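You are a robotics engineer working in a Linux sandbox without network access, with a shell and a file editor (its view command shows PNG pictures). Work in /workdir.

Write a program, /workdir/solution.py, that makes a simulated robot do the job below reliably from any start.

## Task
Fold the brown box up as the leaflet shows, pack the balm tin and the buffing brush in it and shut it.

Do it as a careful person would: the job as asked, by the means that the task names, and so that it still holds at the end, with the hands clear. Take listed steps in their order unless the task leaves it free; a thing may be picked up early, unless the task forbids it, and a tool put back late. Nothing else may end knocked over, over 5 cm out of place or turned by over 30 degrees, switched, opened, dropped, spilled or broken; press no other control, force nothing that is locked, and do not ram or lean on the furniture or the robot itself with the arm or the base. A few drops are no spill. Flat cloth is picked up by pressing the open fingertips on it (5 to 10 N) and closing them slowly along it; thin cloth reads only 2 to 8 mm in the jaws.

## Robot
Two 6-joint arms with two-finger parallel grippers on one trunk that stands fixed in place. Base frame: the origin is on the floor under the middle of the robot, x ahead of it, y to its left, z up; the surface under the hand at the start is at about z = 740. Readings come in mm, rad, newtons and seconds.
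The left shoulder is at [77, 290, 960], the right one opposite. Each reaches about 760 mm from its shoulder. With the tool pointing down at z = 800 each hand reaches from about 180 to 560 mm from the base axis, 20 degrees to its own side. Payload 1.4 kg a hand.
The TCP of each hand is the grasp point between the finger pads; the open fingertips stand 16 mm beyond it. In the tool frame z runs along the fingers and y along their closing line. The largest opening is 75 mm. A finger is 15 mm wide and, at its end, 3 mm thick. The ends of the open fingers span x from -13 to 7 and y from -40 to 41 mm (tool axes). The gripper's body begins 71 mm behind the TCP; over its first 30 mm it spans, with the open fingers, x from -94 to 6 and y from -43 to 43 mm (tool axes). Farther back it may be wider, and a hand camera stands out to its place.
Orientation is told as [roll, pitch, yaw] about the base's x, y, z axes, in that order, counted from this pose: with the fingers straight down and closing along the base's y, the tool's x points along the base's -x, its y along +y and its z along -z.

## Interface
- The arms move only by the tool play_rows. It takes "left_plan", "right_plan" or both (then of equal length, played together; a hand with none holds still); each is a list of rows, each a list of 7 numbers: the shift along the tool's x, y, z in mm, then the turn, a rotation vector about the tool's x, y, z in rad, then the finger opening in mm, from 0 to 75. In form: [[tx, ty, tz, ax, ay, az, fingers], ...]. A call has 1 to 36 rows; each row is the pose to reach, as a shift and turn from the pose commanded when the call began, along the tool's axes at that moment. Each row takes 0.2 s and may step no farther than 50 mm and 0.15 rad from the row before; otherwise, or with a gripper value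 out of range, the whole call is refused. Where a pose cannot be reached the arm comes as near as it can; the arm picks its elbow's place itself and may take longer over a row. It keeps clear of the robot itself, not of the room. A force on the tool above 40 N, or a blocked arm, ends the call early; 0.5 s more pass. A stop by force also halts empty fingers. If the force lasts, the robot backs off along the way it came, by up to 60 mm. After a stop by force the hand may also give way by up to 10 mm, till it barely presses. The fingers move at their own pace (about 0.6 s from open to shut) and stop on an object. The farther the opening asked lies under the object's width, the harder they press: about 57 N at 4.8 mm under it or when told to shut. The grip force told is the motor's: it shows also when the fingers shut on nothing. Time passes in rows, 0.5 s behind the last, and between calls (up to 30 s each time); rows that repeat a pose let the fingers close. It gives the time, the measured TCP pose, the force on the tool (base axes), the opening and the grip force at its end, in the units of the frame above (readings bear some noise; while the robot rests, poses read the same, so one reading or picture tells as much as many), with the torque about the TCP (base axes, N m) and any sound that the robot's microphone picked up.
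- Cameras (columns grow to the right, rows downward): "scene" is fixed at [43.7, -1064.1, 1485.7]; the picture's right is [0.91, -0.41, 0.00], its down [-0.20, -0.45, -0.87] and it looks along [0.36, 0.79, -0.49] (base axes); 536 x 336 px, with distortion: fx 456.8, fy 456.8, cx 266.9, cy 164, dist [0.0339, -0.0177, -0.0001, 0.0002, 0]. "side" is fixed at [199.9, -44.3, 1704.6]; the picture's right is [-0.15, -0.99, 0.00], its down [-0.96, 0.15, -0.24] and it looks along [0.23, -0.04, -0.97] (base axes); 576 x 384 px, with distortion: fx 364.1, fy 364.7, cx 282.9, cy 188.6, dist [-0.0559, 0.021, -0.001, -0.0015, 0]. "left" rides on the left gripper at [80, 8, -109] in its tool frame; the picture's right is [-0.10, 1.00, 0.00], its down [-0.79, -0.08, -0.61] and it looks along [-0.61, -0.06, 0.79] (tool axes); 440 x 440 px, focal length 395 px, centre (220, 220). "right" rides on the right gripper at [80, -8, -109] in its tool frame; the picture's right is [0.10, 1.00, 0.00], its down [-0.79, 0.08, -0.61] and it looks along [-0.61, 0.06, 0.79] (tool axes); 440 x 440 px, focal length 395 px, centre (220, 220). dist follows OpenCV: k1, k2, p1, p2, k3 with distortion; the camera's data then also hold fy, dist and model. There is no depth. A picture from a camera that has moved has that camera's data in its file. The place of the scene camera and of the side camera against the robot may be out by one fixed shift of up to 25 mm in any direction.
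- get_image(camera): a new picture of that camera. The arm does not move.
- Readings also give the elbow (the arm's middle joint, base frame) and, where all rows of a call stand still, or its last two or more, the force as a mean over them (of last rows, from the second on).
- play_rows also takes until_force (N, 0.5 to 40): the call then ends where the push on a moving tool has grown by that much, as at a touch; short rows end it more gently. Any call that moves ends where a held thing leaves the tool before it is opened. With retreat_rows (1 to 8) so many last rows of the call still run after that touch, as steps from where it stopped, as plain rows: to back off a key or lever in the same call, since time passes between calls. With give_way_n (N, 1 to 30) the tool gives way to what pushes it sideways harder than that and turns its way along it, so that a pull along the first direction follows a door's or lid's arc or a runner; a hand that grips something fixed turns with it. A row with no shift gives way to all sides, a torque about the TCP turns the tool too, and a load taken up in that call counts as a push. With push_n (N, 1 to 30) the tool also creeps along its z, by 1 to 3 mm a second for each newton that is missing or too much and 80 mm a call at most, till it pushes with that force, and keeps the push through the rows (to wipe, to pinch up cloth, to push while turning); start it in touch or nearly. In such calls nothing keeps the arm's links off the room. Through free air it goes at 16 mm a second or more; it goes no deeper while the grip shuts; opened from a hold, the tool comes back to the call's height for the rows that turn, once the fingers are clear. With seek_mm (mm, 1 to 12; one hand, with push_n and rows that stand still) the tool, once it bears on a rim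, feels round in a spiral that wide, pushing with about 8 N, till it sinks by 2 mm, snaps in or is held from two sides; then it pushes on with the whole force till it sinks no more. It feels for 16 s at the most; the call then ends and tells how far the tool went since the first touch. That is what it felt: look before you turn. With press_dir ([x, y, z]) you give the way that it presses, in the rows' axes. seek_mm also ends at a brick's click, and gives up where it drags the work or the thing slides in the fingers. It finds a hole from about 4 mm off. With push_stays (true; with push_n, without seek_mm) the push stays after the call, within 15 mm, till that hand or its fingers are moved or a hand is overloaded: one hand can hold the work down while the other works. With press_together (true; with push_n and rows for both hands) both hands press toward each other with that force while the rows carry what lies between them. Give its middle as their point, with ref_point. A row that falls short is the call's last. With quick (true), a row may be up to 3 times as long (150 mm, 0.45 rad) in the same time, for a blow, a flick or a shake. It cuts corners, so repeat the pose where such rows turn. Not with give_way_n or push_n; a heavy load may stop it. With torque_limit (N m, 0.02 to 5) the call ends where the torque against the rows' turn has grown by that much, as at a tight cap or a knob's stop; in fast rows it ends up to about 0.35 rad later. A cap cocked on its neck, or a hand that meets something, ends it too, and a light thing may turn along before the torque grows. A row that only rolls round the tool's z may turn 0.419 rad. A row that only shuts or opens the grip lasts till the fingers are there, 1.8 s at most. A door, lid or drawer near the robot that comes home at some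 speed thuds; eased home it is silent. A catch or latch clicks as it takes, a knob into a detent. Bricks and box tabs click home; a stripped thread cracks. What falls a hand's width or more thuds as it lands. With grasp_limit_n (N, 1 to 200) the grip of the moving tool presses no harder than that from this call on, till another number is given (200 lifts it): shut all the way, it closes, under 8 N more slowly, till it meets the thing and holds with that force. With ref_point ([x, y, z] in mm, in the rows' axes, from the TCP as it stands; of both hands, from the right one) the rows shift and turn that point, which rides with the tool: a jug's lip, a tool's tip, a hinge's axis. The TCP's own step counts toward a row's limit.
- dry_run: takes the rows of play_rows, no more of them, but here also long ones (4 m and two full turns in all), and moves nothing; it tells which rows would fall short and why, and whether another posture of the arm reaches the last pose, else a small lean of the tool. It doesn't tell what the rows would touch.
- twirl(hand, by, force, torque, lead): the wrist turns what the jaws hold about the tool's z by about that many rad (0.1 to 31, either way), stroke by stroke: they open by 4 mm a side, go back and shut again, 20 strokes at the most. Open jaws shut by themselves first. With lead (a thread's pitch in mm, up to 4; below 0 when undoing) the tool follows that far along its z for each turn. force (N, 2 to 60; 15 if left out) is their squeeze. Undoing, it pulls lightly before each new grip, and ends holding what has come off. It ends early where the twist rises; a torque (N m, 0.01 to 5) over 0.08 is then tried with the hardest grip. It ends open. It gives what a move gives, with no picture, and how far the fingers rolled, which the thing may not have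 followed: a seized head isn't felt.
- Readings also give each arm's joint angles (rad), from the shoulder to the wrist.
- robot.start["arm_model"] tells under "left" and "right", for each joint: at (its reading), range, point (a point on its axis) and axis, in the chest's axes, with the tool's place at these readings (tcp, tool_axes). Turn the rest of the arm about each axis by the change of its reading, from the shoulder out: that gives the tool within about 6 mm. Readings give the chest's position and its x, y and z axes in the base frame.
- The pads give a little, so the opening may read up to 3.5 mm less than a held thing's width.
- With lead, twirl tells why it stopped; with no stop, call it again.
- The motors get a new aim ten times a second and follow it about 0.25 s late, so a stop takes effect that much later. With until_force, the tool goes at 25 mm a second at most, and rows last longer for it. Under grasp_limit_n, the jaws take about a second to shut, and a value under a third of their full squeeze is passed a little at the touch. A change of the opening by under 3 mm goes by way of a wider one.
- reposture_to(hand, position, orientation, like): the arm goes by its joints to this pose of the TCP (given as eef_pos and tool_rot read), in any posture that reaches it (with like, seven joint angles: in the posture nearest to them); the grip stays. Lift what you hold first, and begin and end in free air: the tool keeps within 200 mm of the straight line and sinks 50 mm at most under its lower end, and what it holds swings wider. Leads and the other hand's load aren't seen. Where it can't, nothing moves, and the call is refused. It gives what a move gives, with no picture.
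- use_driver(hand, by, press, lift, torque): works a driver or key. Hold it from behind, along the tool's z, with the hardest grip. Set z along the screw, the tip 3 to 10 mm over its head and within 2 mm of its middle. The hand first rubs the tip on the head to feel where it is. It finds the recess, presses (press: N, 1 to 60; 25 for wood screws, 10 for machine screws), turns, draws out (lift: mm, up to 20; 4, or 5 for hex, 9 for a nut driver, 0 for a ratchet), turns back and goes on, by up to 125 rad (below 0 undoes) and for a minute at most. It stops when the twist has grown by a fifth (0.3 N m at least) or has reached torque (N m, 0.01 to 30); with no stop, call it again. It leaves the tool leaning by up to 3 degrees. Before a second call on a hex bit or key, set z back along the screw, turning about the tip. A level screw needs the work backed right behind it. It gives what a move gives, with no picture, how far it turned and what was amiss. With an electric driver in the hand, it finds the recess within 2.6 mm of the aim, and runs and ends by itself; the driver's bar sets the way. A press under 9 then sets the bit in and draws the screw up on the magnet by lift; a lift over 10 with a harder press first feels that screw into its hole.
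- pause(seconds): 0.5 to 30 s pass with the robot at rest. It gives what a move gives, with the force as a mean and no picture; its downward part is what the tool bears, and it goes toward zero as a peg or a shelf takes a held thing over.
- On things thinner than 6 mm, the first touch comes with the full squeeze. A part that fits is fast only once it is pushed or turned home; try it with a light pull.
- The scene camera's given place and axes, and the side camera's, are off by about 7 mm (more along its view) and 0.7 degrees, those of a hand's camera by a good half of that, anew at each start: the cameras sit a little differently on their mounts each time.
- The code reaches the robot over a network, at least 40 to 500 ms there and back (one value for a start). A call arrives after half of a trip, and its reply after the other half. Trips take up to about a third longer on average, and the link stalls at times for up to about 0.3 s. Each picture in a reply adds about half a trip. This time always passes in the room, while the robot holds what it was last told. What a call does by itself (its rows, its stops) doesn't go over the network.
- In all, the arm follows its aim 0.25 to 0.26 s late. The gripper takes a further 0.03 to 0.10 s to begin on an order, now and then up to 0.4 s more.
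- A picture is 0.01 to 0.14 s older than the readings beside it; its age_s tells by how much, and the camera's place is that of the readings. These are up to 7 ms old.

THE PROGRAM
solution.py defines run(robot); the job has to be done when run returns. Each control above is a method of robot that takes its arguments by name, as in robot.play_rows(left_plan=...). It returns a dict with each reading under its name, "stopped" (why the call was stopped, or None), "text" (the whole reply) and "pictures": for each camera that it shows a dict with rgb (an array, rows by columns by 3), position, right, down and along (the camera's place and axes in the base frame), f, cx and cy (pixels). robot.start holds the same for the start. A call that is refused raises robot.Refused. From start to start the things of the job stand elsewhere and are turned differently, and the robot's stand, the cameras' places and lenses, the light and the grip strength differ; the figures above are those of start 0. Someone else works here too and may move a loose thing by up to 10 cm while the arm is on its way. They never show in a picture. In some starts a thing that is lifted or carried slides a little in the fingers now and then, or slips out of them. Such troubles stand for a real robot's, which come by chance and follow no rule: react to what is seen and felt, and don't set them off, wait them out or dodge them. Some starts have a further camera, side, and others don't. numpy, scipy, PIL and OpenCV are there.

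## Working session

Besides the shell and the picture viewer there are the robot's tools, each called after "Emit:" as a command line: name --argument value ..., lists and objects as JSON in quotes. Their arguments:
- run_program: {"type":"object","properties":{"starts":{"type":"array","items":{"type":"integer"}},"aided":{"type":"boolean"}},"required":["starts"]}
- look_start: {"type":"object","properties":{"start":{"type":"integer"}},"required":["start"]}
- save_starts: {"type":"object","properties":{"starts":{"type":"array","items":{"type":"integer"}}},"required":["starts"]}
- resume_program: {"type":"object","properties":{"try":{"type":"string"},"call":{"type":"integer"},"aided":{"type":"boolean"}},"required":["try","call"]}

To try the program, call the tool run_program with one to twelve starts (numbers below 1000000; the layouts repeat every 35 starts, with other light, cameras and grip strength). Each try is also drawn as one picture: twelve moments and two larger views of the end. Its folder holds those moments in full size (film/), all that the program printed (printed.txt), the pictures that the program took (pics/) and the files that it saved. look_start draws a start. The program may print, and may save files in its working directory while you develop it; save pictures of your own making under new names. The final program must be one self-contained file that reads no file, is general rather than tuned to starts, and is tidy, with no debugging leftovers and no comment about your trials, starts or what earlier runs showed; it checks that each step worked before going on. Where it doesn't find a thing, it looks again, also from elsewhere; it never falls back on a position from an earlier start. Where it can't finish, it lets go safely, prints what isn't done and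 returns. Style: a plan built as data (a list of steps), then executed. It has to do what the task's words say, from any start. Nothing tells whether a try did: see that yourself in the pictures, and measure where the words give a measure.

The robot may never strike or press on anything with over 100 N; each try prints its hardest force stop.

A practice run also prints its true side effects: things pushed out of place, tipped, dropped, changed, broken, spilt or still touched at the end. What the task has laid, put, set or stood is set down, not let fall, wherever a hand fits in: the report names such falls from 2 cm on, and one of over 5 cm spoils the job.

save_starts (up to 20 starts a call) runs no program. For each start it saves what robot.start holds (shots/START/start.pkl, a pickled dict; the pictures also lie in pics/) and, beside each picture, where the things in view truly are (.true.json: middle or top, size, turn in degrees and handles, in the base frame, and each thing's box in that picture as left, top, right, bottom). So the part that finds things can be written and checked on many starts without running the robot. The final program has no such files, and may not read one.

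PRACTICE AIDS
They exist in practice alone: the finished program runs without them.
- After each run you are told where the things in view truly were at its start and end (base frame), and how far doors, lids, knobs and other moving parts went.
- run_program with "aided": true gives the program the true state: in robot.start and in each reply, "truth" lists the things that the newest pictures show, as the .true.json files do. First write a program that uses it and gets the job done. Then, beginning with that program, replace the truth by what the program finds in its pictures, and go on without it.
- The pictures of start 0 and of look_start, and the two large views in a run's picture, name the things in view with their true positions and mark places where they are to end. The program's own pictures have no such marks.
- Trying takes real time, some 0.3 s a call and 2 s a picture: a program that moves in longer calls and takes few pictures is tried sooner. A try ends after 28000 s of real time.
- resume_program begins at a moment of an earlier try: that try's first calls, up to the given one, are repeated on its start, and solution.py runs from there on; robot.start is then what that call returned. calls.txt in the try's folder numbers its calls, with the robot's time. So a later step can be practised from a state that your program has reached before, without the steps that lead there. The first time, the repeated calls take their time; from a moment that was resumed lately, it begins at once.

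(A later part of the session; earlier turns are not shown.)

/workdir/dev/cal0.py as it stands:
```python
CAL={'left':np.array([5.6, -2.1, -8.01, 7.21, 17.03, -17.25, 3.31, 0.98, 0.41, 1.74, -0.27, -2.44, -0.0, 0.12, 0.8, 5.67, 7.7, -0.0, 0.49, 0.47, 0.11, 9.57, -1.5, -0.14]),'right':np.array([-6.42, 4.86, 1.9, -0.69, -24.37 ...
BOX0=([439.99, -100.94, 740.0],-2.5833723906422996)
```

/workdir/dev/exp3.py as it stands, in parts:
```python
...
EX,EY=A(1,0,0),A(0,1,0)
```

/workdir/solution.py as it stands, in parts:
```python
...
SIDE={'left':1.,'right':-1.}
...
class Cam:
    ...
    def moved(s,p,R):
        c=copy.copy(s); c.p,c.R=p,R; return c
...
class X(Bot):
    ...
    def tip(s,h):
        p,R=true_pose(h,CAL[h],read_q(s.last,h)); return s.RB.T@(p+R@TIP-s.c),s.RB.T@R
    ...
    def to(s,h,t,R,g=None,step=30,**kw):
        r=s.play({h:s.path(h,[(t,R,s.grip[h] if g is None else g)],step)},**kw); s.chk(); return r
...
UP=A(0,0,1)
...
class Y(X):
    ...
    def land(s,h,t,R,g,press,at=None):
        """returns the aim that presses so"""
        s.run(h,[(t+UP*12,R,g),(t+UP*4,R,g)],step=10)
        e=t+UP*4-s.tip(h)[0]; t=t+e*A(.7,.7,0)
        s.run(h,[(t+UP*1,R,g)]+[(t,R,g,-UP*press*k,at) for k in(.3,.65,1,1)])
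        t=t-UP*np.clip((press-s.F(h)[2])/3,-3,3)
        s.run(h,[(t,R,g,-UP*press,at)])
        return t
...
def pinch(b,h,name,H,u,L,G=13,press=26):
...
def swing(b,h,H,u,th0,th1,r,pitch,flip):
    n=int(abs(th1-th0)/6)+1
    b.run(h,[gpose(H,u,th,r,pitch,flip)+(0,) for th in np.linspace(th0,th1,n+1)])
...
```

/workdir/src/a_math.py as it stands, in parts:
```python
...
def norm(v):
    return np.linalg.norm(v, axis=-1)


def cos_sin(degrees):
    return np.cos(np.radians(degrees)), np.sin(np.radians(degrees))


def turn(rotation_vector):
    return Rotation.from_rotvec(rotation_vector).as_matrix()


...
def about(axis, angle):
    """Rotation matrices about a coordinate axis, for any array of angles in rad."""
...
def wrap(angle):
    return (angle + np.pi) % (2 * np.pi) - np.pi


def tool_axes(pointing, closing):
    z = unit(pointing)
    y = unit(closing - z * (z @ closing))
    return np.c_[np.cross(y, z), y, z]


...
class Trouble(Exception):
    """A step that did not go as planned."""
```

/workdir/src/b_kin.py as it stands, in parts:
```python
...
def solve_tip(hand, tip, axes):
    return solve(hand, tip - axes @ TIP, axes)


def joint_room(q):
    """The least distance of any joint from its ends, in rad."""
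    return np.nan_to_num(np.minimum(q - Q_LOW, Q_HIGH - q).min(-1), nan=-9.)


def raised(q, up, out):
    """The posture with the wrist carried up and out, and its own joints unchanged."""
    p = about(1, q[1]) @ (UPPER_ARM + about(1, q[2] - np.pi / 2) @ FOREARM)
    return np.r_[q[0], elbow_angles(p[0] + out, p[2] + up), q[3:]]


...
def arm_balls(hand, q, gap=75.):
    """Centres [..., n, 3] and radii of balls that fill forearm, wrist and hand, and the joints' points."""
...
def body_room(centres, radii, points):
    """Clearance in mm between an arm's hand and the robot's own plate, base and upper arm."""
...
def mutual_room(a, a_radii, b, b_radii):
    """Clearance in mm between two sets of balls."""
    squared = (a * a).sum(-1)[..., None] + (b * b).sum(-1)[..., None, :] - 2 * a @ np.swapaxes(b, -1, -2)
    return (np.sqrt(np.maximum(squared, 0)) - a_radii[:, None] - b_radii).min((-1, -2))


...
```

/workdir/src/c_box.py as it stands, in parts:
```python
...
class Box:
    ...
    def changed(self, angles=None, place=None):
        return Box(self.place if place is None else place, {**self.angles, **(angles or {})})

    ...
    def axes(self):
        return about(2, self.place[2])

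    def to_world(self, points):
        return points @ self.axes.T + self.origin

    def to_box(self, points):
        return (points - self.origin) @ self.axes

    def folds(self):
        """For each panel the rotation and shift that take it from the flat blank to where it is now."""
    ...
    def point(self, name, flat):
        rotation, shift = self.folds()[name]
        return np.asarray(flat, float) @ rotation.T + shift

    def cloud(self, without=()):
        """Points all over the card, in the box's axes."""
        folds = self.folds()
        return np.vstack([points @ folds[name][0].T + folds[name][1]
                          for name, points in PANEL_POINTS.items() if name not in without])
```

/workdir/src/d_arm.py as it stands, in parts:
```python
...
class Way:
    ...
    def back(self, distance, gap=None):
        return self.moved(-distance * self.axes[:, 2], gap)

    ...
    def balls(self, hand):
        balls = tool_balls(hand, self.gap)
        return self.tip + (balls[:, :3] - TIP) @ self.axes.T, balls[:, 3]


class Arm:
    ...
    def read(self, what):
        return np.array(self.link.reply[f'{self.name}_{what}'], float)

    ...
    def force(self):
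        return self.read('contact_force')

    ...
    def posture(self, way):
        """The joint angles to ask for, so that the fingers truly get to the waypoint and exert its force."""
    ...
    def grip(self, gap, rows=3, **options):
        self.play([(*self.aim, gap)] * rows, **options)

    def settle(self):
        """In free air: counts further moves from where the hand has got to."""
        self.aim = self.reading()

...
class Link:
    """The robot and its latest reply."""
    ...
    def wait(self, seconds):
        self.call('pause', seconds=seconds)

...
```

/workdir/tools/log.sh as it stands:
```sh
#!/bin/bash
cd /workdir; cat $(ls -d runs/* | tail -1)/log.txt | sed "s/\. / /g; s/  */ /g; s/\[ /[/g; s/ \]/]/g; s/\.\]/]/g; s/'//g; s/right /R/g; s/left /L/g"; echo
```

```bash
cd /workdir/src; cat > e_moves.py <<'EOF'
# ---------------------------------------------------------------- how the hands work the card

PITCHES = (0, 10, -10, 20, -20, 30, -30, 40, -40)
ANCHOR_PRESS, PINCH_FORCE, PINCH_ANGLE = 26., 13., 40.
LOWEST_GRIP = 33.       # degrees: a flatter hand would meet the table


def creases(name, angle):
    """The inner wall bends at both edges of the wall's top."""
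    return {'wall top': angle / 2, name: angle / 2} if name == 'inner wall' else {name: angle}


def bend_of(box, name):
    return sum(box.angles[crease] for crease in creases(name, 0))


def lowest_corner(axes, gap):
    """Height of the lowest corner of the fingers' ends above their middle."""
    return -5.2 * abs(axes[2, 0]) - (gap / 2 + 3) * abs(axes[2, 1])


class Pinch:
    """One finger stands on the card beside the crease; the other squeezes the flap's edge and rolls it up."""

    def __init__(self, name, pitch, flip, along):
        panel = PANELS[name]
        extra = 3.4 if name == 'inner wall' else 0.
        self.out, self.length = panel.outward, panel.length + extra
        self.hinge = panel.hinge - extra * self.out + along * panel.along
        self.level = turn(self.out * np.radians(pitch)) @ tool_axes(-UP, flip * self.out)
        self.roll_axis = panel.along

    def way(self, anchor, gap, roll, opening):
        """The inner finger stands so far inside the crease, and the closing line rises by roll."""
        spin = turn(self.roll_axis * np.radians(roll))
        half = spin @ self.out * gap / 2
        foot = self.hinge - anchor * self.out + UP * (CARD / 2 - lowest_corner(self.level, 0))
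        return Way(foot + half + 3 * UP * max(0., cos_sin(roll)[1]), spin @ self.level, opening, offset=-half)

    def start(self, angle):
        """Open, with the outer finger just beyond the flap's edge."""
        way = self.way(75 - self.length * cos_sin(angle)[0] - 5, 75, -2.6, 75)
        way.offset = 0 * UP
        return way

    def rolled(self, anchor, angle, begun_at=0.):
        c, s = cos_sin(angle)
        out, up = self.length * c + 1.5 * s + anchor, self.length * s - 1.5 * c - 1.5
        depth = max(0., self.length * cos_sin(begun_at)[1] - 2)
        gap = np.sqrt(max(out ** 2 + up ** 2 - depth ** 2, 1.))
        return self.way(anchor, gap, np.degrees(np.arctan2(up, out) - np.arctan2(depth, gap)), 0)

    def keys(self):
        start, end = self.start(0), self.rolled(25, PINCH_ANGLE)
        return [start.moved(35 * UP), start, end.moved(gap=60), end.moved(30 * UP, 75)]


class Grip:
    """The fingers take a panel by its free edge."""

    def __init__(self, name, pitch, flip, along, depth=14.):
        panel = PANELS[name]
        self.name, self.hinge_axis = name, panel.along
        self.spot = panel.hinge + (panel.length - depth) * panel.outward + along * panel.along
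        self.level = turn(UP * np.radians(pitch)) @ tool_axes(-panel.outward, flip * UP)

    def way(self, box, angle=None, gap=0.):
        box = box if angle is None else box.changed(creases(self.name, angle))
        rotation, shift = box.folds()[self.name]
        return Way(rotation @ self.spot + shift, rotation @ self.level, gap)

    def open_way(self, box):
        """Astride the panel; on a low one, steeper than the card."""
        way = self.way(box, gap=26.)
        lead = max(0., LOWEST_GRIP - bend_of(box, self.name))
        way.axes = turn(self.hinge_axis * np.radians(lead)) @ way.axes
        way.tip[2] = max(way.tip[2], 3.5 - lowest_corner(way.axes, way.gap))
        return way

    def keys(self, box, top):
        first = self.open_way(box)
        angles = np.linspace(max(LOWEST_GRIP, bend_of(box, self.name)), top, 4)[1:]
        return ([first.back(35), first] + [self.way(box, angle) for angle in angles]
                + [self.way(box, rest_after(top), 30.).back(40)])


def rest_after(angle):
    """Where a crease springs back to."""
    return .58 * angle


EOF
cat > f_room.py <<'EOF'
class Room:
    def clearance(self, centres, radii):
        return (centres[..., 2] - radii - TABLE).min(-1)


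EOF
cat > g_job.py <<'EOF'
class Job:
    def __init__(self, robot):
        self.link = Link(robot)
        self.arms = {name: Arm(self.link, name) for name in SIDE}
        self.room = Room()
        self.box = None

    def other(self, arm):
        return self.arms['left' if arm.name == 'right' else 'right']

    def clearances(self, arm, q, gap):
        """For postures [n, 6]: the room to things, to the robot's body and to the other arm."""
        centres, radii, points = arm_balls(arm.name, q, gap)
        things = self.room.clearance(centres, radii)
        if self.box is not None:
            card = self.box.to_world(self.box.cloud())
            things = np.minimum(things, mutual_room(centres, radii, card, np.full(len(card), 2.)))
        other = self.other(arm)
        rival = mutual_room(centres, radii, *arm_balls(other.name, other.q, other.gap)[:2])
        return np.c_[things, body_room(centres, radii, points), rival], centres[:, -1]

    def travel(self, arm, way):
        """Takes a free hand to a waypoint, over whatever lies between."""
        start, goal = arm.q, arm.posture(way)
        gap = max(way.gap, arm.gap)
        ends, end_tips = self.clearances(arm, np.array([start, goal]), gap)
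        for up, out in sorted(itertools.product((0, 30, 60, 100, 150, 210), (0, 50, 100, -50)),
                              key=lambda lift: lift[0] + 1.5 * abs(lift[1])):
            high = [raised(start, up, out), raised(goal, up, out)]
            for vias in ([], high[:1], high[1:], high) if up or out else ([],):
                postures = [start, *vias, goal]
                if vias and joint_room(np.array(vias)).min() < 0:
                    continue
                q = np.vstack([np.linspace(a, b, int(np.abs(b - a).max() / .06) + 2)
                               for a, b in zip(postures, postures[1:])])
                room, tips = self.clearances(arm, q, gap)
                away = norm(tips[:, None] - end_tips)
                wanted = np.minimum((ends - 3 + .2 * away[..., None] * vec(1, 0, .3)).min(1), vec(22, 0, 14))
                if (room >= wanted).all():
                    arm.swing(postures, way.gap)
                    arm.settle()
                    return
        raise Trouble(f'no free way for the {arm.name} hand')

    def park(self, arm):
        self.travel(arm, Way(vec(270, 460 * SIDE[arm.name], 930), HAND_DOWN, 75.))

    def follow(self, arm, ways, step=30., **options):
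        arm.follow([way.on(self.box) for way in ways], step, **options)

    def pinch_up(self, arm, name, pinch):
        begun_at = bend_of(self.box, name)
        start = pinch.start(begun_at)
        self.travel(arm, start.moved(35 * UP).on(self.box))
        landed = arm.land(start.on(self.box), ANCHOR_PRESS)
        slack = self.box.to_box(landed.tip) - start.tip
        arm.grip(0, 2, grasp_limit_n=PINCH_FORCE)
        c, s = cos_sin(begun_at)
        anchor = arm.gap - pinch.length * c - 1.5 * s
        slack += pinch.out * ((start.tip - pinch.way(anchor, arm.gap, -2.6, 0).tip) @ pinch.out)
        self.note('closed', arm, name)
        ways = [pinch.rolled(anchor, angle, begun_at) for angle in np.arange(begun_at + 2.5, PINCH_ANGLE + 1, 2.5)]
        self.follow(arm, [way.moved(slack, force=-ANCHOR_PRESS * UP - 2 * pinch.out) for way in ways])
        self.note('rolled', arm, name)
        self.link.wait(2)
        self.note('held', arm, name)
        clear = ways[-1].moved(slack + 4 * (UP + pinch.out), 75.)
        self.follow(arm, [clear] * 2, grasp_limit_n=200)
        self.follow(arm, [clear.moved(30 * UP)])

    def take(self, arm, grip):
        way = grip.open_way(self.box)
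        self.travel(arm, way.back(35).on(self.box))
        self.follow(arm, [way.back(22)], step=8)
        arm.settle()
        self.follow(arm, [way], step=6)
        arm.grip(0)
        self.note('taken', arm, grip.name)

    def bend(self, arm, grip, angle):
        now = max(LOWEST_GRIP, bend_of(self.box, grip.name))
        self.follow(arm, [grip.way(self.box, a) for a in np.linspace(now, angle, int(abs(angle - now) / 6) + 2)])
        self.box = self.box.changed(creases(grip.name, angle))

    def let_go(self, arm, grip):
        arm.grip(30)
        self.follow(arm, [grip.way(self.box, gap=30.).back(40)], step=15)

    def crease(self, arm, grip, top, seconds):
        self.bend(arm, grip, top)
        self.link.wait(seconds)
        self.note('top', arm, grip.name)
        self.bend(arm, grip, rest_after(top))
        self.let_go(arm, grip)


EOF
cat > /workdir/dev/x.py <<'EOF'
import pickle, builtins, traceback
np.set_printoptions(precision=2,suppress=True,linewidth=200)
_LOG=[]
def print(*a): _LOG.append(' '.join(str(x) for x in a))
TN={n:'brown box '+{'flap':'lid flap','right wing':'right lid wing','left wing':'left lid wing'}.get(n,n) for n in PANELS if n!='base' and 'tab' not in n}
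ORDER=['right side','left side','right front ear','left front ear','right back ear','left back ear','front wall','wall top','inner wall','back wall','lid','right wing','left wing','flap']
class X(Job):
    def __init__(s,robot):
        super().__init__(robot)
        for h in SIDE: s.arms[h].cal=CAL[h]
        s.cams=('side','scene'); s.fresh=False
    def truth(s):
        T={t['name']:t for t in s.link.reply.get('truth',[])}
        return T
    def true_box(s,full=True):
        T=s.truth()
        if full and any(n not in T for n in list(TN.values())+['brown box']):
            for c in s.cams+('right','left'):
                T.update({t['name']:t for t in s.link.robot.get_image(camera=c)['truth']})
                if all(n in T for n in list(TN.values())+['brown box']): break
            s.link.wait(.5); T.update(s.truth())
        b=T.get('brown box'); old=s.box or Box((0,0,0))
        return old.changed({n:T[k]['now'] for n,k in TN.items() if k in T},(*b['centre'][:2],np.radians(b['yaw'])) if b else None),T
    def look(s):
        s.box,s.T=s.true_box(); print('  look',s.box.place[:2],round(np.degrees(s.box.place[2])),'tilt',s.T.get('brown box',{}).get('tilt'),' '.join(str(round(s.box.angles[n]))+('' if TN[n] in s.T else '?')+(' |' if i in(1,5,8,10) else '') for i,n in enumerate(ORDER)))
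    def note(s,l,arm=None,*names):
        b,T=s.true_box(False); o=f'{l} t{s.link.reply["time"]:.0f}'
        if arm: o+=f' tip {b.to_box(arm.now().tip).round(0)} F {(arm.force@b.axes).round(0)} g {arm.gap}'
        if 'brown box' in T: o+=f' box {s.box.to_box(b.origin)[:2].round(0)} {np.degrees(wrap(b.place[2]-s.box.place[2])):.0f} tl {T["brown box"]["tilt"]}'
        snd=[l for l in s.link.reply['text'].split('\n') if any(w in l for w in('click','heard','thud','sound'))]
        print(o,[round(T[TN[k]]['now']) if TN[k] in T else None for n in names for k in creases(n,0)],snd or '')
    def score(s,h,ways,box=None):
        box=box or s.box; W=[w.on(box) for w in ways]
        q=solve_tip(h,np.array([w.tip for w in W]),np.array([w.axes for w in W])); m=joint_room(q).min()
        if m<0: return m
        return min(m,body_room(*arm_balls(h,q,40)).min()/100+.05)
    def best(s,h,make,keys,alongs=(0,),pitches=PITCHES,boxes=None):
        o=[]
        for p in pitches:
            for f in(1,-1):
                for a in alongs:
                    m=make(p,f,a); o.append((min([.1]+[s.score(h,k,b) for k,b in keys(m)])-abs(p)*1e-3-abs(a)*1e-4,p,f,a,m))
        r=max(o,key=lambda x:x[0]); print('best',h,np.round(r[:4],2))
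        if r[0]<-.03: raise Trouble('infeasible')
        return r[-1]
    def lift(s,h,name,want=15,alongs=(0,20,-20)):
        for k in range(3):
            if bend_of(s.box,name)>=want: return
            s.pinch_up(s.arms[h],name,s.best(h,lambda *v:Pinch(name,*v),lambda m:[(m.keys(),None)],alongs)); s.look()
    def fold(s,h,name,top,wait=8,alongs=(0,20,-20)):
        s.lift(h,name); g=s.best(h,lambda *v:Grip(name,*v),lambda m:[(m.keys(s.box,top),None)],alongs)
        s.take(s.arms[h],g); s.crease(s.arms[h],g,top,wait); s.look()
    def slide(s,arm,grip,place):
        w=grip.way(s.box); goal=s.box.changed(place=place); d=place[2]-s.box.place[2]
        p0,p1=s.box.to_world(w.tip),goal.to_world(w.tip); n=int(max(abs(d)/.08,norm(p1-p0)/15))+1
        arm.follow([Way(p0+(p1-p0)*k,about(2,s.box.place[2]+d*k)@w.axes,0) for k in np.linspace(0,1,n+1)[1:]]); s.box=goal
    def carry(s,h,name,xy,yaw,angle=None,alongs=(0,20,-20)):
        arm=s.arms[h]; place=vec(*xy,s.box.place[2]+wrap(np.radians(yaw)-s.box.place[2])); angle=angle or bend_of(s.box,name)
        def keys(m): return [([m.open_way(s.box).back(35),m.open_way(s.box)],None)]+[([m.way(s.box,angle)],s.box.changed(place=s.box.place+(place-s.box.place)*k)) for k in np.linspace(0,1,9)]+[([m.way(s.box,angle).back(40)],s.box.changed(place=place))]
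        g=s.best(h,lambda *v:Grip(name,*v),keys,alongs); s.take(arm,g); s.bend(arm,g,angle); s.slide(arm,g,place); s.note('slid',arm,name); s.let_go(arm,g); s.look()
def run(robot):
    j=X(robot); j.store=[]
    try: main(j,j.arms['left'],j.arms['right'])
    except Exception: print(traceback.format_exc()[-700:]); builtins.print('ERR')
    open('log.txt','w').write('\n'.join(_LOG)); pickle.dump(j.store,open('store.pkl','wb'))
EOF
cat > /workdir/tools/mk.sh <<'EOF'
#!/bin/bash
cd /workdir; cat src/[a-g]_*.py dev/cal0.py dev/x.py dev/$1.py > solution.py; python3 -c "import ast;ast.parse(open('solution.py').read())"
EOF
cat > /workdir/dev/e24.py <<'EOF'
def main(j,L,R):
    j.look(); j.park(L)
    j.lift('right','right side'); j.carry('right','right side',(385,-300),-90,90)
    j.fold('right','right side',150); j.fold('right','left side',150)
EOF
cd /workdir; tools/mk.sh e24
```

```text
(no output)
```

Emit:
run_program --starts '[0]' --aided true

```text
start 0: the program ran to its end; ended at 135 s after 75 calls; force stops 0; side effects: none; picture: runs/026_start0/film.png
truly, at the start (base frame, mm): brown box middle [440.0, -101.0, 741.0], turned -148.0 degrees; balm tin middle [366.0, 123.0, 752.0], turned 37.0 degrees; brown box inside top [441.0, -103.0, 743.0], turned -148.0 degrees; buffing brush middle [637.0, 54.0, 754.0], turned 19.0 degrees; brown box right side middle [344.0, -161.0, 741.0], turned to 0.0 degrees (shut 90.0, open 0.0); brown box right front ear middle [294.0, -81.0, 741.0], turned to -0.0 degrees (shut 90.0, open 0.0); brown box inner wall middle [364.0, 19.0, 741.0], turned to 0.0 degrees (shut 90.0, open 0.0); brown box wall top middle [377.0, -1.0, 741.0], turned to -0.0 degrees (shut 90.0, open 0.0); brown box right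 back ear middle [394.0, -240.0, 741.0], turned to 0.0 degrees (shut 90.0, open 0.0); brown box front wall middle [391.0, -22.0, 741.0], turned to -0.0 degrees (shut 90.0, open 0.0); brown box left front ear middle [485.0, 39.0, 741.0], turned to -0.0 degrees (shut 90.0, open 0.0); brown box back wall middle [490.0, -180.0, 741.0], turned to -0.0 degrees (shut 90.0, open 0.0); brown box right lid wing middle [450.0, -312.0, 741.0], turned to 0.0 degrees (shut 90.0, open 0.0); brown box lid middle [536.0, -255.0, 741.0], turned to 0.0 degrees (shut 90.0, open 0.0); brown box left side middle [536.0, -41.0, 741.0], turned to 0.0 degrees (shut 90.0, open 0.0); brown box left back ear middle [585.0, -120.0, 741.0], turned to 0.0 degrees (shut 90.0, open 0.0)
truly, at the end (base frame, mm): brown box middle [400.0, -267.0, 742.0], turned -89.0 degrees; balm tin middle [366.0, 123.0, 752.0], turned 37.0 degrees; brown box inside top [402.0, -267.0, 743.0], turned -89.0 degrees; buffing brush middle [637.0, 54.0, 754.0], turned 19.0 degrees; brown box left side middle [398.0, -175.0, 763.0], turned to 87.7 degrees (shut 90.0, open 0.0); brown box left front ear middle [303.0, -170.0, 763.0], turned to -12.7 degrees (shut 90.0, open 0.0); brown box front wall middle [307.0, -269.0, 742.0], turned to 1.1 degrees (shut 90.0, open 0.0); brown box wall top middle [282.0, -269.0, 742.0], turned to -0.0 degrees (shut 90.0, open 0.0); brown box left back ear middle [490.0, -167.0, 763.0], turned to -13.1 degrees (shut 90.0, open 0.0); brown box inner wall middle [257.0, -270.0, 743.0], turned to -0.0 degrees (shut 90.0, open 0.0); brown box back wall middle [493.0, -265.0, 742.0], turned to -0.1 degrees (shut 90.0, open 0.0); brown box right side middle [402.0, -360.0, 763.0], turned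 to 86.8 degrees (shut 90.0, open 0.0); brown box right front ear middle [307.0, -367.0, 763.0], turned to -11.8 degrees (shut 90.0, open 0.0); brown box right back ear middle [494.0, -363.0, 763.0], turned to -12.1 degrees (shut 90.0, open 0.0); brown box left lid wing middle [582.0, -160.0, 742.0], turned to 0.3 degrees (shut 90.0, open 0.0); brown box lid middle [581.0, -263.0, 742.0], turned to 0.1 degrees (shut 90.0, open 0.0)
truly, parts that move: brown box right side turns from 90 (shut) to 0 (open) degrees: 0 at the start, 0 to 147.3 on the way, 86.8 at the end; brown box right front ear turns from 90 (shut) to 0 (open) degrees: -0 at the start, -26.5 to -0 on the way, -11.8 at the end; brown box inner wall turns from 90 (shut) to 0 (open) degrees: 0 at the start, 0 to 0 on the way, -0 at the end; brown box wall top turns from 90 (shut) to 0 (open) degrees: -0 at the start, -0 to -0 on the way, -0 at the end; brown box right back ear turns from 90 (shut) to 0 (open) degrees: 0 at the start, -27 to 0.3 on the way, -12.1 at the end; brown box front wall turns from 90 (shut) to 0 (open) degrees: -0 at the start, -0.1 to 1.1 on the way, 1.1 at the end; brown box left front ear turns from 90 (shut) to 0 (open) degrees: -0 at the start, -28.3 to 1 on the way, -12.7 at the end; brown box back wall turns from 90 (shut) to 0 (open) degrees: -0 at the start, -1 to 0.6 on the way, -0.1 at the end
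```

```bash
cd /workdir; tools/log.sh
```

```text
 look [440 -101] -148 tilt 0 0 0 | 0 0 0 0 | 0 0 0 | 0 0 | 0 0? 0?
best R[0.1 0 1 0]
closed t19 tip [108 0 -2] F [1 -2 28] g 64.6 box [3 1] 0 tl 0 [0] 
rolled t23 tip [97 0 13] F [-0 -1 26] g 59.5 box [3 1] 0 tl 0 [42] 
held t26 tip [98 0 13] F [0 -1 23] g 57.7 box [3 1] 0 tl 0 [42] 
 look [439 -103] -148 tilt 0 19 0 | 0 0 0 0 | 0 0 0 | 0 0 | 0 0? 0?
best R[0.06 20 1 -20]
taken t42 tip [120 21 19] F [-0 1 -0] g 2.1 box [-3 -1] 0 tl 0 [31] 
slid t49 tip [96 21 35] F [-2 -4 5] g 2.0 box [-12 1] -2 tl 0 [87] 
 look [387 -282] -91 tilt 0 47 1 | 0 0? 0 1 | 1 0 0 | 0 0 | 0 0? 0
best R[0.1 0 1 0]
taken t61 tip [111 2 23] F [3 4 -0] g 1.9 box [-1 -1] 0 tl 0 [46] 
top t74 tip [69 1 18] F [1 -1 4] g 2.2 box [-5 1] 1 tl 0 [147] 
 look [389 -284] -91 tilt 0 87 1 | -12 1 -12 1 | 0 0 0 | 0 0 | 0 0? 0?
best R[0.1 0 1 0]
closed t95 tip [-98 -4 -4] F [-1 4 30] g 68.9 box [-4 -0] 0 tl 0 [1] 
rolled t99 tip [-92 -4 11] F [0 4 30] g 63.9 box [-4 -0] 0 tl 0 [42] 
held t101 tip [-92 -4 11] F [-0 2 29] g 63.3 box [-4 -0] 0 tl 0 [42] 
 look [389 -280] -91 tilt 0 87 18 | -12 1 -12 1 | 0 0 0 | 0 0 | 0? 0 0?
best R[0.08 20 -1 -20]
taken t114 tip [-119 -20 20] F [-5 2 -2] g 1.8 box [1 2] 0 tl 0 [31] 
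top t127 tip [-63 -22 19] F [0 0 5] g 2.2 box [-3 9] 0 tl 0 [148] 
 look [400 -267] -89 tilt 0 87 88 | -12 -13 -12 -13 | 1 0 0 | 0 0 | 0? 0 0?
```

```bash
cd /workdir; cat >> src/e_moves.py <<'EOF'
def leanings(tilts):
    """Rotations that lean a hand by the given angles to every side."""
    return [(tilt, turn(about(2, np.radians(azimuth)) @ EY * np.radians(tilt)))
            for tilt in tilts for azimuth in (range(0, 360, 30) if tilt else [0])]


def ear_ways(box, name, lean, roll):
    """The shut fingers' straight edge goes round the ear's crease and sweeps it inwards."""
    panel = PANELS[name]
    axes = lean @ about(2, np.radians(roll)) @ tool_axes(-UP, -np.cross(UP, panel.outward) * -1)
    spot = panel.hinge + 36 * panel.outward - 7 * UP
    ways = [Way(box.changed({name: angle}).point(name, spot), axes, 0.)
            for angle in np.linspace(box.angles[name] - 18, 150, 15)]
    for way in ways:
        way.tip[2] = 23.
    return ways


EOF
cat > dev/e25.py <<'EOF'
def hold(j,h,xy,press=24):
    o=[]
    for tilt,lean in leanings((0,15,30,45)):
        for roll in(0,90,180,270):
            axes=lean@about(2,np.radians(roll))@HAND_DOWN; w=Way(vec(*xy,3-lowest_corner(axes,0)),axes,0.)
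            low=(w.balls(h)[0][:-2,2]-w.balls(h)[1][:-2]).min()
            o.append((min(.1,j.score(h,[w,w.moved(40*UP)]),low/100)-tilt*1e-3,tilt,roll,w))
    r=max(o,key=lambda x:x[0]); print('hold',np.round(r[:3],2)); w=r[-1]; arm=j.arms[h]
    j.travel(arm,w.moved(40*UP).on(j.box)); arm.land(w.on(j.box),press); j.note('holding',arm); return w
def ear(j,h,name):
    arm=j.arms[h]; o=[]
    for tilt,lean in leanings((0,15,30)):
        for roll in(0,25,-25):
            W=ear_ways(j.box,name,lean,roll); o.append((min(.1,j.score(h,W[::3]+[W[0].moved(40*UP),W[-1]]))-tilt*1e-3-abs(roll)*1e-4,tilt,roll,W))
    r=max(o,key=lambda x:x[0]); print(name,np.round(r[:3],2),r[-1][0].axes[:,0]); W=r[-1]
    j.travel(arm,W[0].moved(40*UP).on(j.box)); j.follow(arm,W,step=10); j.link.wait(3); j.note('ear',arm,name)
    j.follow(arm,W[-2:6:-1]+[W[7].moved(40*UP)],step=12); j.box=j.true_box(False)[0]
def main(j,L,R):
    j.look(); j.carry('right','left side',(430,-300),-10)
    hold(j,'left',(0,215))
    for n in('right back ear','left back ear','right front ear','left front ear'): ear(j,'right',n)
    j.follow(L,[L.now().moved(40*UP)]) if 0 else L.follow([L.now().moved(40*UP)])
    j.look()
    j.fold('right','inner wall',135)
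EOF
python3 - <<'EOF'
import re
s=open('/workdir/src/e_moves.py').read()
s=s.replace("tool_axes(-UP, -np.cross(UP, panel.outward) * -1)","tool_axes(-UP, panel.along)")
open('/workdir/src/e_moves.py','w').write(s)
for f in('a_math','b_kin','c_box','d_arm','e_moves'): exec(open(f'/workdir/src/{f}.py').read())
for n in('right front ear','left back ear'): print(n,tool_axes(-UP,PANELS[n].along)[:,0])
EOF
tools/mk.sh e25; tail -1 runs/026_start0/calls.txt
```

```text
right front ear [ 0. -1.  0.]
left back ear [0. 1. 0.]
75 135.4 s pause
```

```bash
cd /workdir; sed -i 's/tool_axes(-UP, panel.along)/tool_axes(-UP, -panel.along)/' src/e_moves.py; tools/mk.sh e25
```

```text
(no output)
```

Emit:
resume_program --try "026_start0" --call 75 --aided true

```text
start 0: the program ran to its end; ended at 171 s after 24 calls; force stops 0; side effects: kit box lid is still touched; kit box right back ear is still touched; picture: runs/027_start0/film.png
truly, at the start (base frame, mm): brown box middle [440.0, -101.0, 741.0], turned -148.0 degrees; balm tin middle [366.0, 123.0, 752.0], turned 37.0 degrees; brown box inside top [441.0, -103.0, 743.0], turned -148.0 degrees; buffing brush middle [637.0, 54.0, 754.0], turned 19.0 degrees; brown box right side middle [344.0, -161.0, 741.0], turned to 0.0 degrees (shut 90.0, open 0.0); brown box right front ear middle [294.0, -81.0, 741.0], turned to -0.0 degrees (shut 90.0, open 0.0); brown box inner wall middle [364.0, 19.0, 741.0], turned to 0.0 degrees (shut 90.0, open 0.0); brown box wall top middle [377.0, -1.0, 741.0], turned to -0.0 degrees (shut 90.0, open 0.0); brown box right back ear middle [394.0, -240.0, 741.0], turned to 0.0 degrees (shut 90.0, open 0.0); brown box front wall middle [391.0, -22.0, 741.0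], turned to -0.0 degrees (shut 90.0, open 0.0); brown box left front ear middle [485.0, 39.0, 741.0], turned to -0.0 degrees (shut 90.0, open 0.0); brown box back wall middle [490.0, -180.0, 741.0], turned to -0.0 degrees (shut 90.0, open 0.0); brown box right lid wing middle [450.0, -312.0, 741.0], turned to 0.0 degrees (shut 90.0, open 0.0); brown box lid middle [536.0, -255.0, 741.0], turned to 0.0 degrees (shut 90.0, open 0.0); brown box left side middle [536.0, -41.0, 741.0], turned to 0.0 degrees (shut 90.0, open 0.0); brown box left back ear middle [585.0, -120.0, 741.0], turned to 0.0 degrees (shut 90.0, open 0.0)
truly, at the end (base frame, mm): brown box middle [422.0, -300.0, 742.0], turned -11.0 degrees; balm tin middle [366.0, 123.0, 752.0], turned 37.0 degrees; brown box inside top [422.0, -298.0, 744.0], turned -11.0 degrees; buffing brush middle [637.0, 54.0, 754.0], turned 19.0 degrees; brown box right back ear middle [517.0, -226.0, 762.0], turned to 19.3 degrees (shut 90.0, open 0.0); brown box lid middle [457.0, -122.0, 741.0], turned to 1.4 degrees (shut 90.0, open 0.0); brown box lid flap middle [473.0, -40.0, 741.0], turned to 0.2 degrees (shut 90.0, open 0.0); brown box back wall middle [440.0, -209.0, 742.0], turned to -1.9 degrees (shut 90.0, open 0.0); brown box right lid wing middle [558.0, -140.0, 742.0], turned to 0.6 degrees (shut 90.0, open 0.0); brown box right side middle [507.0, -317.0, 763.0], turned to 100.9 degrees (shut 90.0, open 0.0); brown box left lid wing middle [356.0, -100.0, 742.0], turned to 0.3 degrees (shut 90.0, open 0.0); brown box left back ear middle [343.0, -191.0, 764.0], turned to -13.0 degrees (shut 90.0, open 0.0); brown box right front ear middle [494.0, -411.0, 763.0], turned to -11.7 degrees (shut 90.0, open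 0.0); brown box left side middle [331.0, -282.0, 764.0], turned to 87.7 degrees (shut 90.0, open 0.0); brown box front wall middle [403.0, -392.0, 742.0], turned to 1.0 degrees (shut 90.0, open 0.0); brown box wall top middle [399.0, -416.0, 742.0], turned to -0.0 degrees (shut 90.0, open 0.0)
truly, parts that move: brown box right side turns from 90 (shut) to 0 (open) degrees: 0 at the start, 0 to 147.3 on the way, 100.9 at the end; brown box right front ear turns from 90 (shut) to 0 (open) degrees: -0 at the start, -26.5 to -0 on the way, -11.7 at the end; brown box inner wall turns from 90 (shut) to 0 (open) degrees: 0 at the start, 0 to 0 on the way, -0 at the end; brown box wall top turns from 90 (shut) to 0 (open) degrees: -0 at the start, -0 to -0 on the way, -0 at the end; brown box right back ear turns from 90 (shut) to 0 (open) degrees: 0 at the start, -27 to 19.3 on the way, 19.3 at the end; brown box front wall turns from 90 (shut) to 0 (open) degrees: -0 at the start, -0.1 to 1.1 on the way, 1 at the end; brown box left front ear turns from 90 (shut) to 0 (open) degrees: -0 at the start, -28.3 to 1 on the way, -12.7 at the end; brown box back wall turns from 90 (shut) to 0 (open) degrees: -0 at the start, -1.9 to 0.6 on the way, -1.9 at the end
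ERR
```

```bash
cd /workdir; tools/log.sh
```

```text
 look [400 -267] -89 tilt 0 87 88 | -12 -13 -12 -13 | 1 0 0 | 0 0 | 0? 0 0?
best R[0.1 0 -1 0]
taken t144 tip [-92 -3 30] F [0 -1 3] g 2.0 box [-1 0] 1 tl 0 [88] 
slid t149 tip [-92 -4 31] F [2 2 4] g 2.0 box [-9 -3] -2 tl 0 [89] 
 look [422 -300] -11 tilt 0 87 88 | -12 -13 -12 -13 | 1 0 0 | 0 0 | 0? 0 0?
hold [0.08 15 270]
holding t163 tip [-4 221 -6] F [-1 -2 28] g 0.2 box [0 0] 0 tl 0 [] 
Rback ear [0.1 0 0] [0 -1 0]
^^^^^^^^^^^^
 File "solution.py", line 775, in ear
 j.travel(arm,W[0].moved(40*UP).on(j.box)); j.follow(arm,W,step=10); j.link.wait(3); j.note(ear,arm,name)
 ~~~~~~~~^^^^^^^^^^^^^^^
 File "solution.py", line 645, in follow
 arm.follow([way.on(self.box) for way in ways], step, **options)
 ~~~~~~~~~~^^^^^^^^^^^^^^^^^^^^^^^^^^^^^^^^^^^^^^^^^^^^^^^^^^^^^
 File "solution.py", line 432, in follow
 self.play(rows, **options)
 ~~~~~~~~~^^^^^^^^^^^^^^^^^
 File "solution.py", line 420, in play
 raise Trouble(fthe {self.name} arm stopped: {reply["stopped"] or "out of reach"})
<run_path>.Trouble: the Rarm stopped: out of reach
```

```bash
cd /workdir; tail -5 runs/027_start0/calls.txt; ls runs/027_start0 runs/027_start0/film; python3 - <<'EOF'
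s=open('/workdir/dev/x.py').read()
s=s.replace("except Exception: print(traceback.format_exc()[-700:]); builtins.print('ERR')","except Exception as e: print(repr(e),[(f.name,f.lineno) for f in traceback.extract_tb(e.__traceback__)],j.link.reply['text'][:250]); builtins.print('ERR')")
s=s.replace("        return min(m,body_room(*arm_balls(h,q,40)).min()/100+.05)","""        B=arm_balls(h,q,max(w.gap for w in ways)); o=s.other(s.arms[h])
        return min(m,body_room(*B).min()/100+.05,(mutual_room(*B[:2],*arm_balls(o.name,o.q,o.gap)[:2]).min()-10)/100 if s.rival else 1)""").replace("s.fresh=False","s.rival=True")
open('/workdir/dev/x.py','w').write(s)
EOF
```

```text
95 160.7 s play_rows
96 162.4 s play_rows
97 163.3 s play_rows
98 168.0 s play_rows
99 170.9 s play_rows
runs/027_start0:
calls.txt
film
film.png
log.txt
pics
printed.txt
solution.py
store.pkl

runs/027_start0/film:
00_0s.png
01_19s.png
02_38s.png
03_57s.png
04_74s.png
05_85s.png
06_101s.png
07_118s.png
08_134s.png
09_152s.png
10_161s.png
11_171s.png
```

View /workdir/runs/027_start0/film.png

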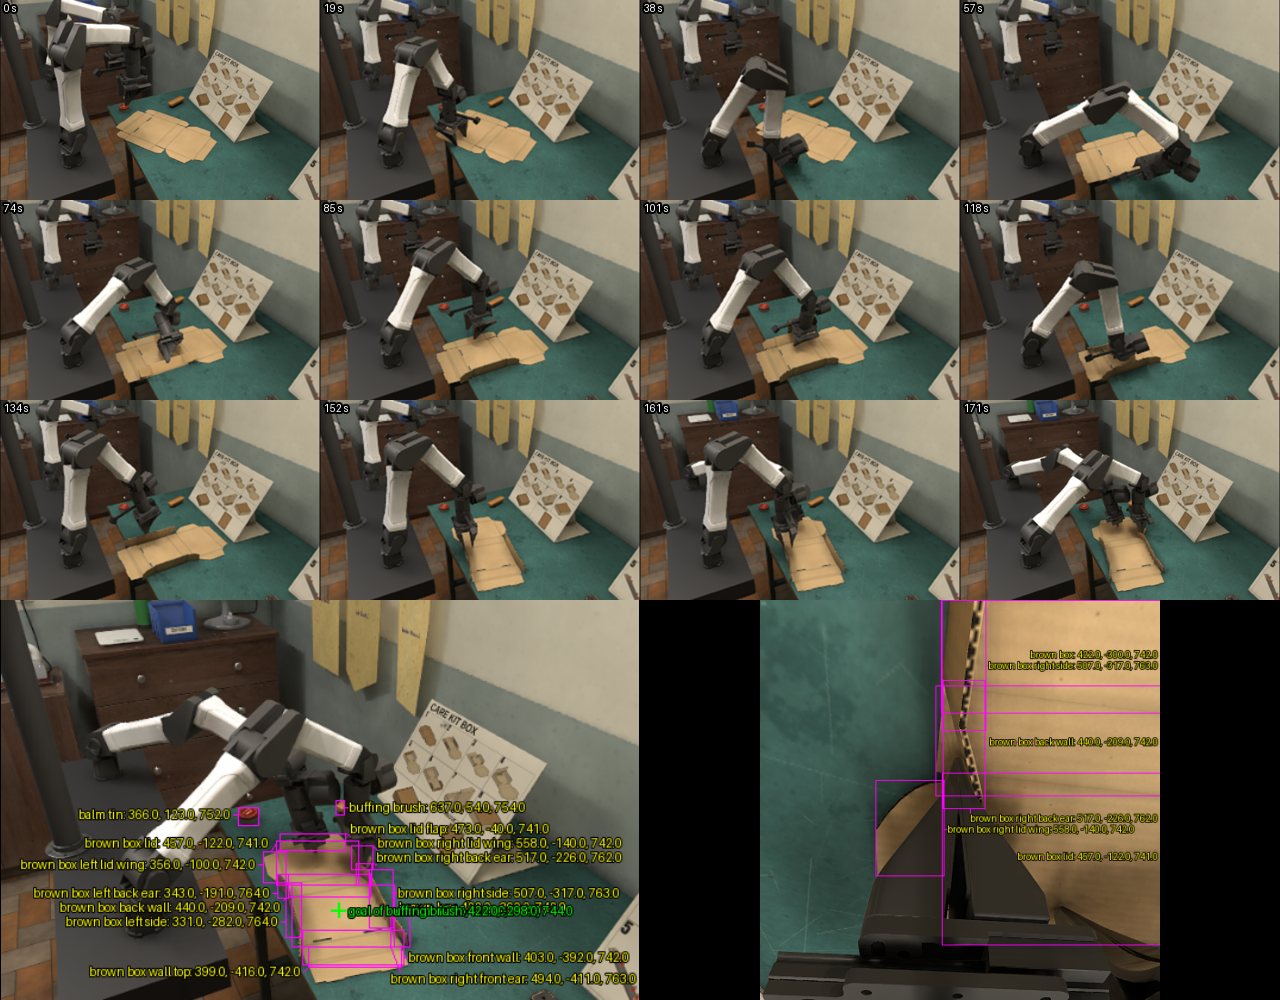

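```bash
cd /workdir; cat > dev/e25.py <<'EOF'
def hold(j,h,xy,press=24,avoid=()):
    o=[]; w0=j.other(j.arms[h]).name; j.rival=False
    W=[w.on(j.box) for w in avoid]; AB=arm_balls(w0,solve_tip(w0,np.array([w.tip for w in W]),np.array([w.axes for w in W])),W[0].gap)[:2]
    for tilt,lean in leanings((0,15,30,45)):
        for roll in(0,90,180,270):
            axes=lean@about(2,np.radians(roll))@HAND_DOWN; w=Way(vec(*xy,3-lowest_corner(axes,0)),axes,0.)
            low=(w.balls(h)[0][:-2,2]-w.balls(h)[1][:-2]).min(); s=j.score(h,[w,w.moved(40*UP)])
            if s<0 or low<4: continue
            v=w.on(j.box); m=np.nanmin(mutual_room(*AB,*arm_balls(h,solve_tip(h,v.tip,v.axes),0)[:2]))
            o.append((min(.1,s,(m-20)/200)-tilt*1e-3,tilt,roll,m,w))
    r=max(o,key=lambda x:x[0]); print('hold',np.round(r[:4],2)); w=r[-1]; arm=j.arms[h]; j.rival=True
    j.travel(arm,w.moved(40*UP).on(j.box)); arm.land(w.on(j.box),press); j.note('holding',arm); return w
def ear(j,h,name):
    arm=j.arms[h]; o=[]
    for tilt,lean in leanings((0,15,30)):
        for roll in(0,25,-25,50,-50):
            W=ear_ways(j.box,name,lean,roll); o.append((min(.1,j.score(h,W[::2]+[W[0].moved(40*UP),W[7].moved(40*UP)]))-tilt*1e-3-abs(roll)*3e-4,tilt,roll,W))
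    r=max(o,key=lambda x:x[0]); print(name,np.round(r[:3],2)); W=r[-1]
    j.travel(arm,W[0].moved(40*UP).on(j.box)); j.follow(arm,W,step=10); j.link.wait(3); j.note('ear',arm,name,name.split()[0]+' side')
    j.follow(arm,W[-2:6:-1]+[W[7].moved(40*UP)],step=12); j.box=j.true_box(False)[0]
EARS=('right back ear','left back ear','right front ear','left front ear')
def main(j,L,R):
    j.look()
    hold(j,'left',(0,268),avoid=[w for n in EARS[:2] for w in ear_ways(j.box,n,np.eye(3),0)[::3]])
    for n in EARS: ear(j,'right',n)
    L.follow([L.now().moved(40*UP)])
    j.look()
    j.fold('right','inner wall',135)
EOF
tools/mk.sh e25; sed -n 84,94p runs/027_start0/calls.txt
```

```text
84 143.8 s play_rows
85 144.8 s play_rows
86 149.2 s play_rows
87 150.7 s play_rows
88 152.0 s play_rows
89 152.2 s get_image
90 152.5 s get_image
91 152.8 s get_image
92 153.1 s get_image
93 154.3 s pause
94 159.2 s play_rows
```

Emit:
resume_program --try "027_start0" --call 88 --aided true

```text
start 0: the program ran to its end; ended at 321 s after 87 calls; force stops 0; side effects: none; picture: runs/028_start0/film.png
truly, at the start (base frame, mm): brown box middle [440.0, -101.0, 741.0], turned -148.0 degrees; balm tin middle [366.0, 123.0, 752.0], turned 37.0 degrees; brown box inside top [441.0, -103.0, 743.0], turned -148.0 degrees; buffing brush middle [637.0, 54.0, 754.0], turned 19.0 degrees; brown box right side middle [344.0, -161.0, 741.0], turned to 0.0 degrees (shut 90.0, open 0.0); brown box right front ear middle [294.0, -81.0, 741.0], turned to -0.0 degrees (shut 90.0, open 0.0); brown box inner wall middle [364.0, 19.0, 741.0], turned to 0.0 degrees (shut 90.0, open 0.0); brown box wall top middle [377.0, -1.0, 741.0], turned to -0.0 degrees (shut 90.0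, open 0.0); brown box right back ear middle [394.0, -240.0, 741.0], turned to 0.0 degrees (shut 90.0, open 0.0); brown box front wall middle [391.0, -22.0, 741.0], turned to -0.0 degrees (shut 90.0, open 0.0); brown box left front ear middle [485.0, 39.0, 741.0], turned to -0.0 degrees (shut 90.0, open 0.0); brown box back wall middle [490.0, -180.0, 741.0], turned to -0.0 degrees (shut 90.0, open 0.0); brown box right lid wing middle [450.0, -312.0, 741.0], turned to 0.0 degrees (shut 90.0, open 0.0); brown box lid middle [536.0, -255.0, 741.0], turned to 0.0 degrees (shut 90.0, open 0.0); brown box left side middle [536.0, -41.0, 741.0], turned to 0.0 degrees (shut 90.0, open 0.0); brown box left back ear middle [585.0, -120.0, 741.0], turned to 0.0 degrees (shut 90.0, open 0.0)
truly, at the end (base frame, mm): brown box middle [401.0, -291.0, 742.0], turned -18.0 degrees; balm tin middle [366.0, 123.0, 752.0], turned 37.0 degrees; brown box inside top [401.0, -290.0, 743.0], turned -18.0 degrees; buffing brush middle [637.0, 54.0, 754.0], turned 19.0 degrees; brown box lid flap middle [482.0, -39.0, 742.0], turned to 0.0 degrees (shut 90.0, open 0.0); brown box inner wall middle [357.0, -427.0, 746.0], turned to 1.4 degrees (shut 90.0, open 0.0); brown box wall top middle [365.0, -404.0, 742.0], turned to 8.8 degrees (shut 90.0, open 0.0); brown box lid middle [456.0, -119.0, 742.0], turned to 0.2 degrees (shut 90.0, open 0.0); brown box front wall middle [372.0, -380.0, 742.0], turned to -1.1 degrees (shut 90.0, open 0.0); brown box left front ear middle [315.0, -339.0, 766.0], turned to 82.9 degrees (shut 90.0, open 0.0); brown box right front ear middle [441.0, -379.0, 765.0], turned to 84.5 degrees (shut 90.0, open 0.0); brown box left lid wing middle [359.0,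 -85.0, 742.0], turned to 0.2 degrees (shut 90.0, open 0.0); brown box right lid wing middle [555.0, -148.0, 742.0], turned to 0.6 degrees (shut 90.0, open 0.0); brown box left side middle [311.0, -263.0, 763.0], turned to 84.0 degrees (shut 90.0, open 0.0); brown box back wall middle [429.0, -203.0, 742.0], turned to 0.1 degrees (shut 90.0, open 0.0); brown box right side middle [489.0, -320.0, 764.0], turned to 87.5 degrees (shut 90.0, open 0.0)
truly, parts that move: brown box right side turns from 90 (shut) to 0 (open) degrees: 0 at the start, 0 to 92 on the way, 87.5 at the end; brown box right front ear turns from 90 (shut) to 0 (open) degrees: -0 at the start, -11.8 to 148.5 on the way, 84.5 at the end; brown box inner wall turns from 90 (shut) to 0 (open) degrees: 0 at the start, -1.1 to 16 on the way, 1.4 at the end; brown box wall top turns from 90 (shut) to 0 (open) degrees: -0 at the start, -0 to 28 on the way, 8.8 at the end; brown box right back ear turns from 90 (shut) to 0 (open) degrees: 0 at the start, -12.1 to 125.1 on the way, 70.2 at the end; brown box front wall turns from 90 (shut) to 0 (open) degrees: -0 at the start, -1.4 to 1.2 on the way, -1.1 at the end; brown box left front ear turns from 90 (shut) to 0 (open) degrees: -0 at the start, -12.7 to 147 on the way, 82.9 at the end; brown box back wall turns from 90 (shut) to 0 (open) degrees: -0 at the start, -2 to 0.1 on the way, 0.1 at the end
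```

```bash
cd /workdir; tools/log.sh; tail -1 $(ls -d runs/* | tail -1)/calls.txt
```

```text
 look [422 -300] -11 tilt 0 87 88 | -12 -13 -12 -13 | 1 0 0 | 0 0 | 0? 0 0?
hold [0.07 30 0 57.8]
holding t163 tip [-4 268 -4] F [1 1 26] g 0.3 box [-1 -0] 0 tl 0 [] 
Rback ear [0.1 0 0]
ear t174 tip [86 67 23] F [-5 2 2] g 0.0 box [-27 -5] -5 tl 1 [125, 82] 
Lback ear [0.1 0 0]
ear t187 tip [-67 47 22] F [1 3 -2] g 0.0 box [0 0] 0 tl 0 [144, 86] 
Rfront ear [0.1 0 0]
ear t205 tip [69 -41 23] F [-4 -2 1] g 0.0 box [0 0] -1 tl 0 [148, 84] 
Lfront ear [0.1 0 0]
ear t218 tip [-69 -44 23] F [3 -1 -2] g 0.0 box [0 0] 0 tl 0 [146, 85] 
 look [394 -298] -16 tilt 0 84? 84 | 84 83 70? 82 | 0 0 0 | 0 0 | 1 0 0
best R[0.1 0 -1 0]
closed t238 tip [-5 -129 -2] F [1 -1 30] g 67.9 box [1 -4] -1 tl 0 [0, 0] 
rolled t242 tip [-3 -122 13] F [-2 -3 23] g 52.4 box [1 -4] -1 tl 0 [4, -1] 
held t244 tip [-5 -102 4] F [-2 1 13] g 2.6 box [1 -8] -1 tl 0 [4, -1] 
 look [396 -302] -18 tilt 0 88 84 | 85 83 70? 82? | 0 4 -1 | 0 0 | 1 0 0
best R[0.1 0 -1 0]
closed t260 tip [-4 -129 -2] F [1 1 30] g 66.6 box [1 -2] 0 tl 0 [4, -1] 
rolled t264 tip [-2 -122 14] F [1 -3 27] g 60.1 box [-0 -2] 0 tl 0 [28, 16] 
held t266 tip [-3 -125 13] F [3 -2 23] g 56.4 box [1 -2] 0 tl 0 [27, 15] 
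 look [397 -300] -18 tilt 0 88 84 | 85 83 70? 82? | 0 9 2 | 0 0 | 1 0 0
best R[0.1 0 -1 0]
closed t282 tip [-4 -129 -2] F [2 -0 28] g 65.4 box [0 -1] 0 tl 0 [9, 2] 
rolled t286 tip [-4 -124 10] F [4 -2 28] g 61.8 box [0 -1] 0 tl 0 [27, 15] 
held t288 tip [-4 -124 10] F [3 -3 29] g 61.8 box [0 -1] 0 tl 0 [27, 15] 
 look [397 -301] -18 tilt 0 88 84 | 85 83 70? 82? | 0 10 2 | 0 0 | 1 0 0
best R[0.1 0 1 20]
taken t300 tip [-19 -158 18] F [4 -3 -2] g 0.1 box [1 11] 0 tl 0 [9, 1] 
top t313 tip [-15 -106 28] F [-2 -0 2] g 0.1 box [1 11] 0 tl 0 [9, 1] 
 look [401 -291] -18 tilt 0 88 84 | 84 83 70? 82? | -1 9 1 | 0 0 | 1 0 0
175 321.4 s pause
```

```bash
cd /workdir; python3 - <<'EOF'
s=open('/workdir/src/e_moves.py').read()
s=s.replace("spot = panel.hinge + 36 * panel.outward - 7 * UP","spot = panel.hinge + (panel.length - 11) * panel.outward - 7 * UP").replace("way.tip[2] = 23.","way.tip[2] = 13.")
s=s.replace("ANCHOR_PRESS, PINCH_FORCE, PINCH_ANGLE = 26., 13., 40.","ANCHOR_PRESS, PINCH_FORCE = 27., 15.")
s=s.replace("        self.roll_axis = panel.along\n","        self.roll_axis = panel.along\n        self.top = 60. if extra else 45.\n").replace("self.rolled(25, PINCH_ANGLE)","self.rolled(25, self.top)")
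s=s.replace("3.5 - lowest_corner(way.axes, way.gap)","2.5 - lowest_corner(way.axes, way.gap)")
s+='''def roll_over_ways(pitch, flip, along=0.):
    """One finger drives the front wall up and the inner wall over; the other follows outside."""
    gap = 46.
    axes = turn(EY * np.radians(pitch)) @ tool_axes(-UP, flip * EY)
    ways = []
    for front, over in ((-5, 55), (5, 75), (20, 80), (35, 80), (50, 80), (65, 82), (78, 86), (90, 95), (92, 110),
                        (92, 125)):
        box = Box((0, 0, 0), {'front wall': front, **creases('inner wall', over)})
        touch = box.point('inner wall', (along, -121.3 - 26, 0))
        ways.append(Way(touch - (gap / 2 + 1.5) * EY - UP * lowest_corner(axes, 0), axes, gap))
    return ways


'''
open('/workdir/src/e_moves.py','w').write(s)
s=open('/workdir/src/g_job.py').read()
s=s.replace("PINCH_ANGLE + 1","pinch.top + 1")
open('/workdir/src/g_job.py','w').write(s)
s=open('/workdir/dev/e25.py').read()
s=s.replace("W[0].moved(40*UP)","W[0].moved(50*UP)").replace("W[7].moved(40*UP)","W[7].moved(50*UP)")
s=s[:s.index('def main')]
open('/workdir/dev/x.py','a').write(s)
open('/workdir/dev/e25.py','w').write('''def main(j,L,R):
    j.look()
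    w=hold(j,'left',(0,268),avoid=[w for n in EARS[:2] for w in ear_ways(j.box,n,np.eye(3),0)[::3]])
    for n in EARS: ear(j,'right',n)
    L.follow([L.now().moved(40*UP)])
    j.look()
    j.fold('right','inner wall',135)
    W=j.best('right',lambda p,f,a:roll_over_ways(p,f),lambda m:[(m,None)])
    hold(j,'left',(0,215),avoid=W)
    j.travel(R,W[0].moved(40*UP).on(j.box))
    for k in(0,3,5,7,8,9):
        j.follow(R,W[{0:0,3:1,5:4,7:6,8:8,9:9}[k]:k+1],step=8); j.note(f'w{k}',R,'front wall','inner wall','right side','left side','right front ear','left front ear')
''')
EOF
tools/mk.sh e25
```

```text
(no output)
```

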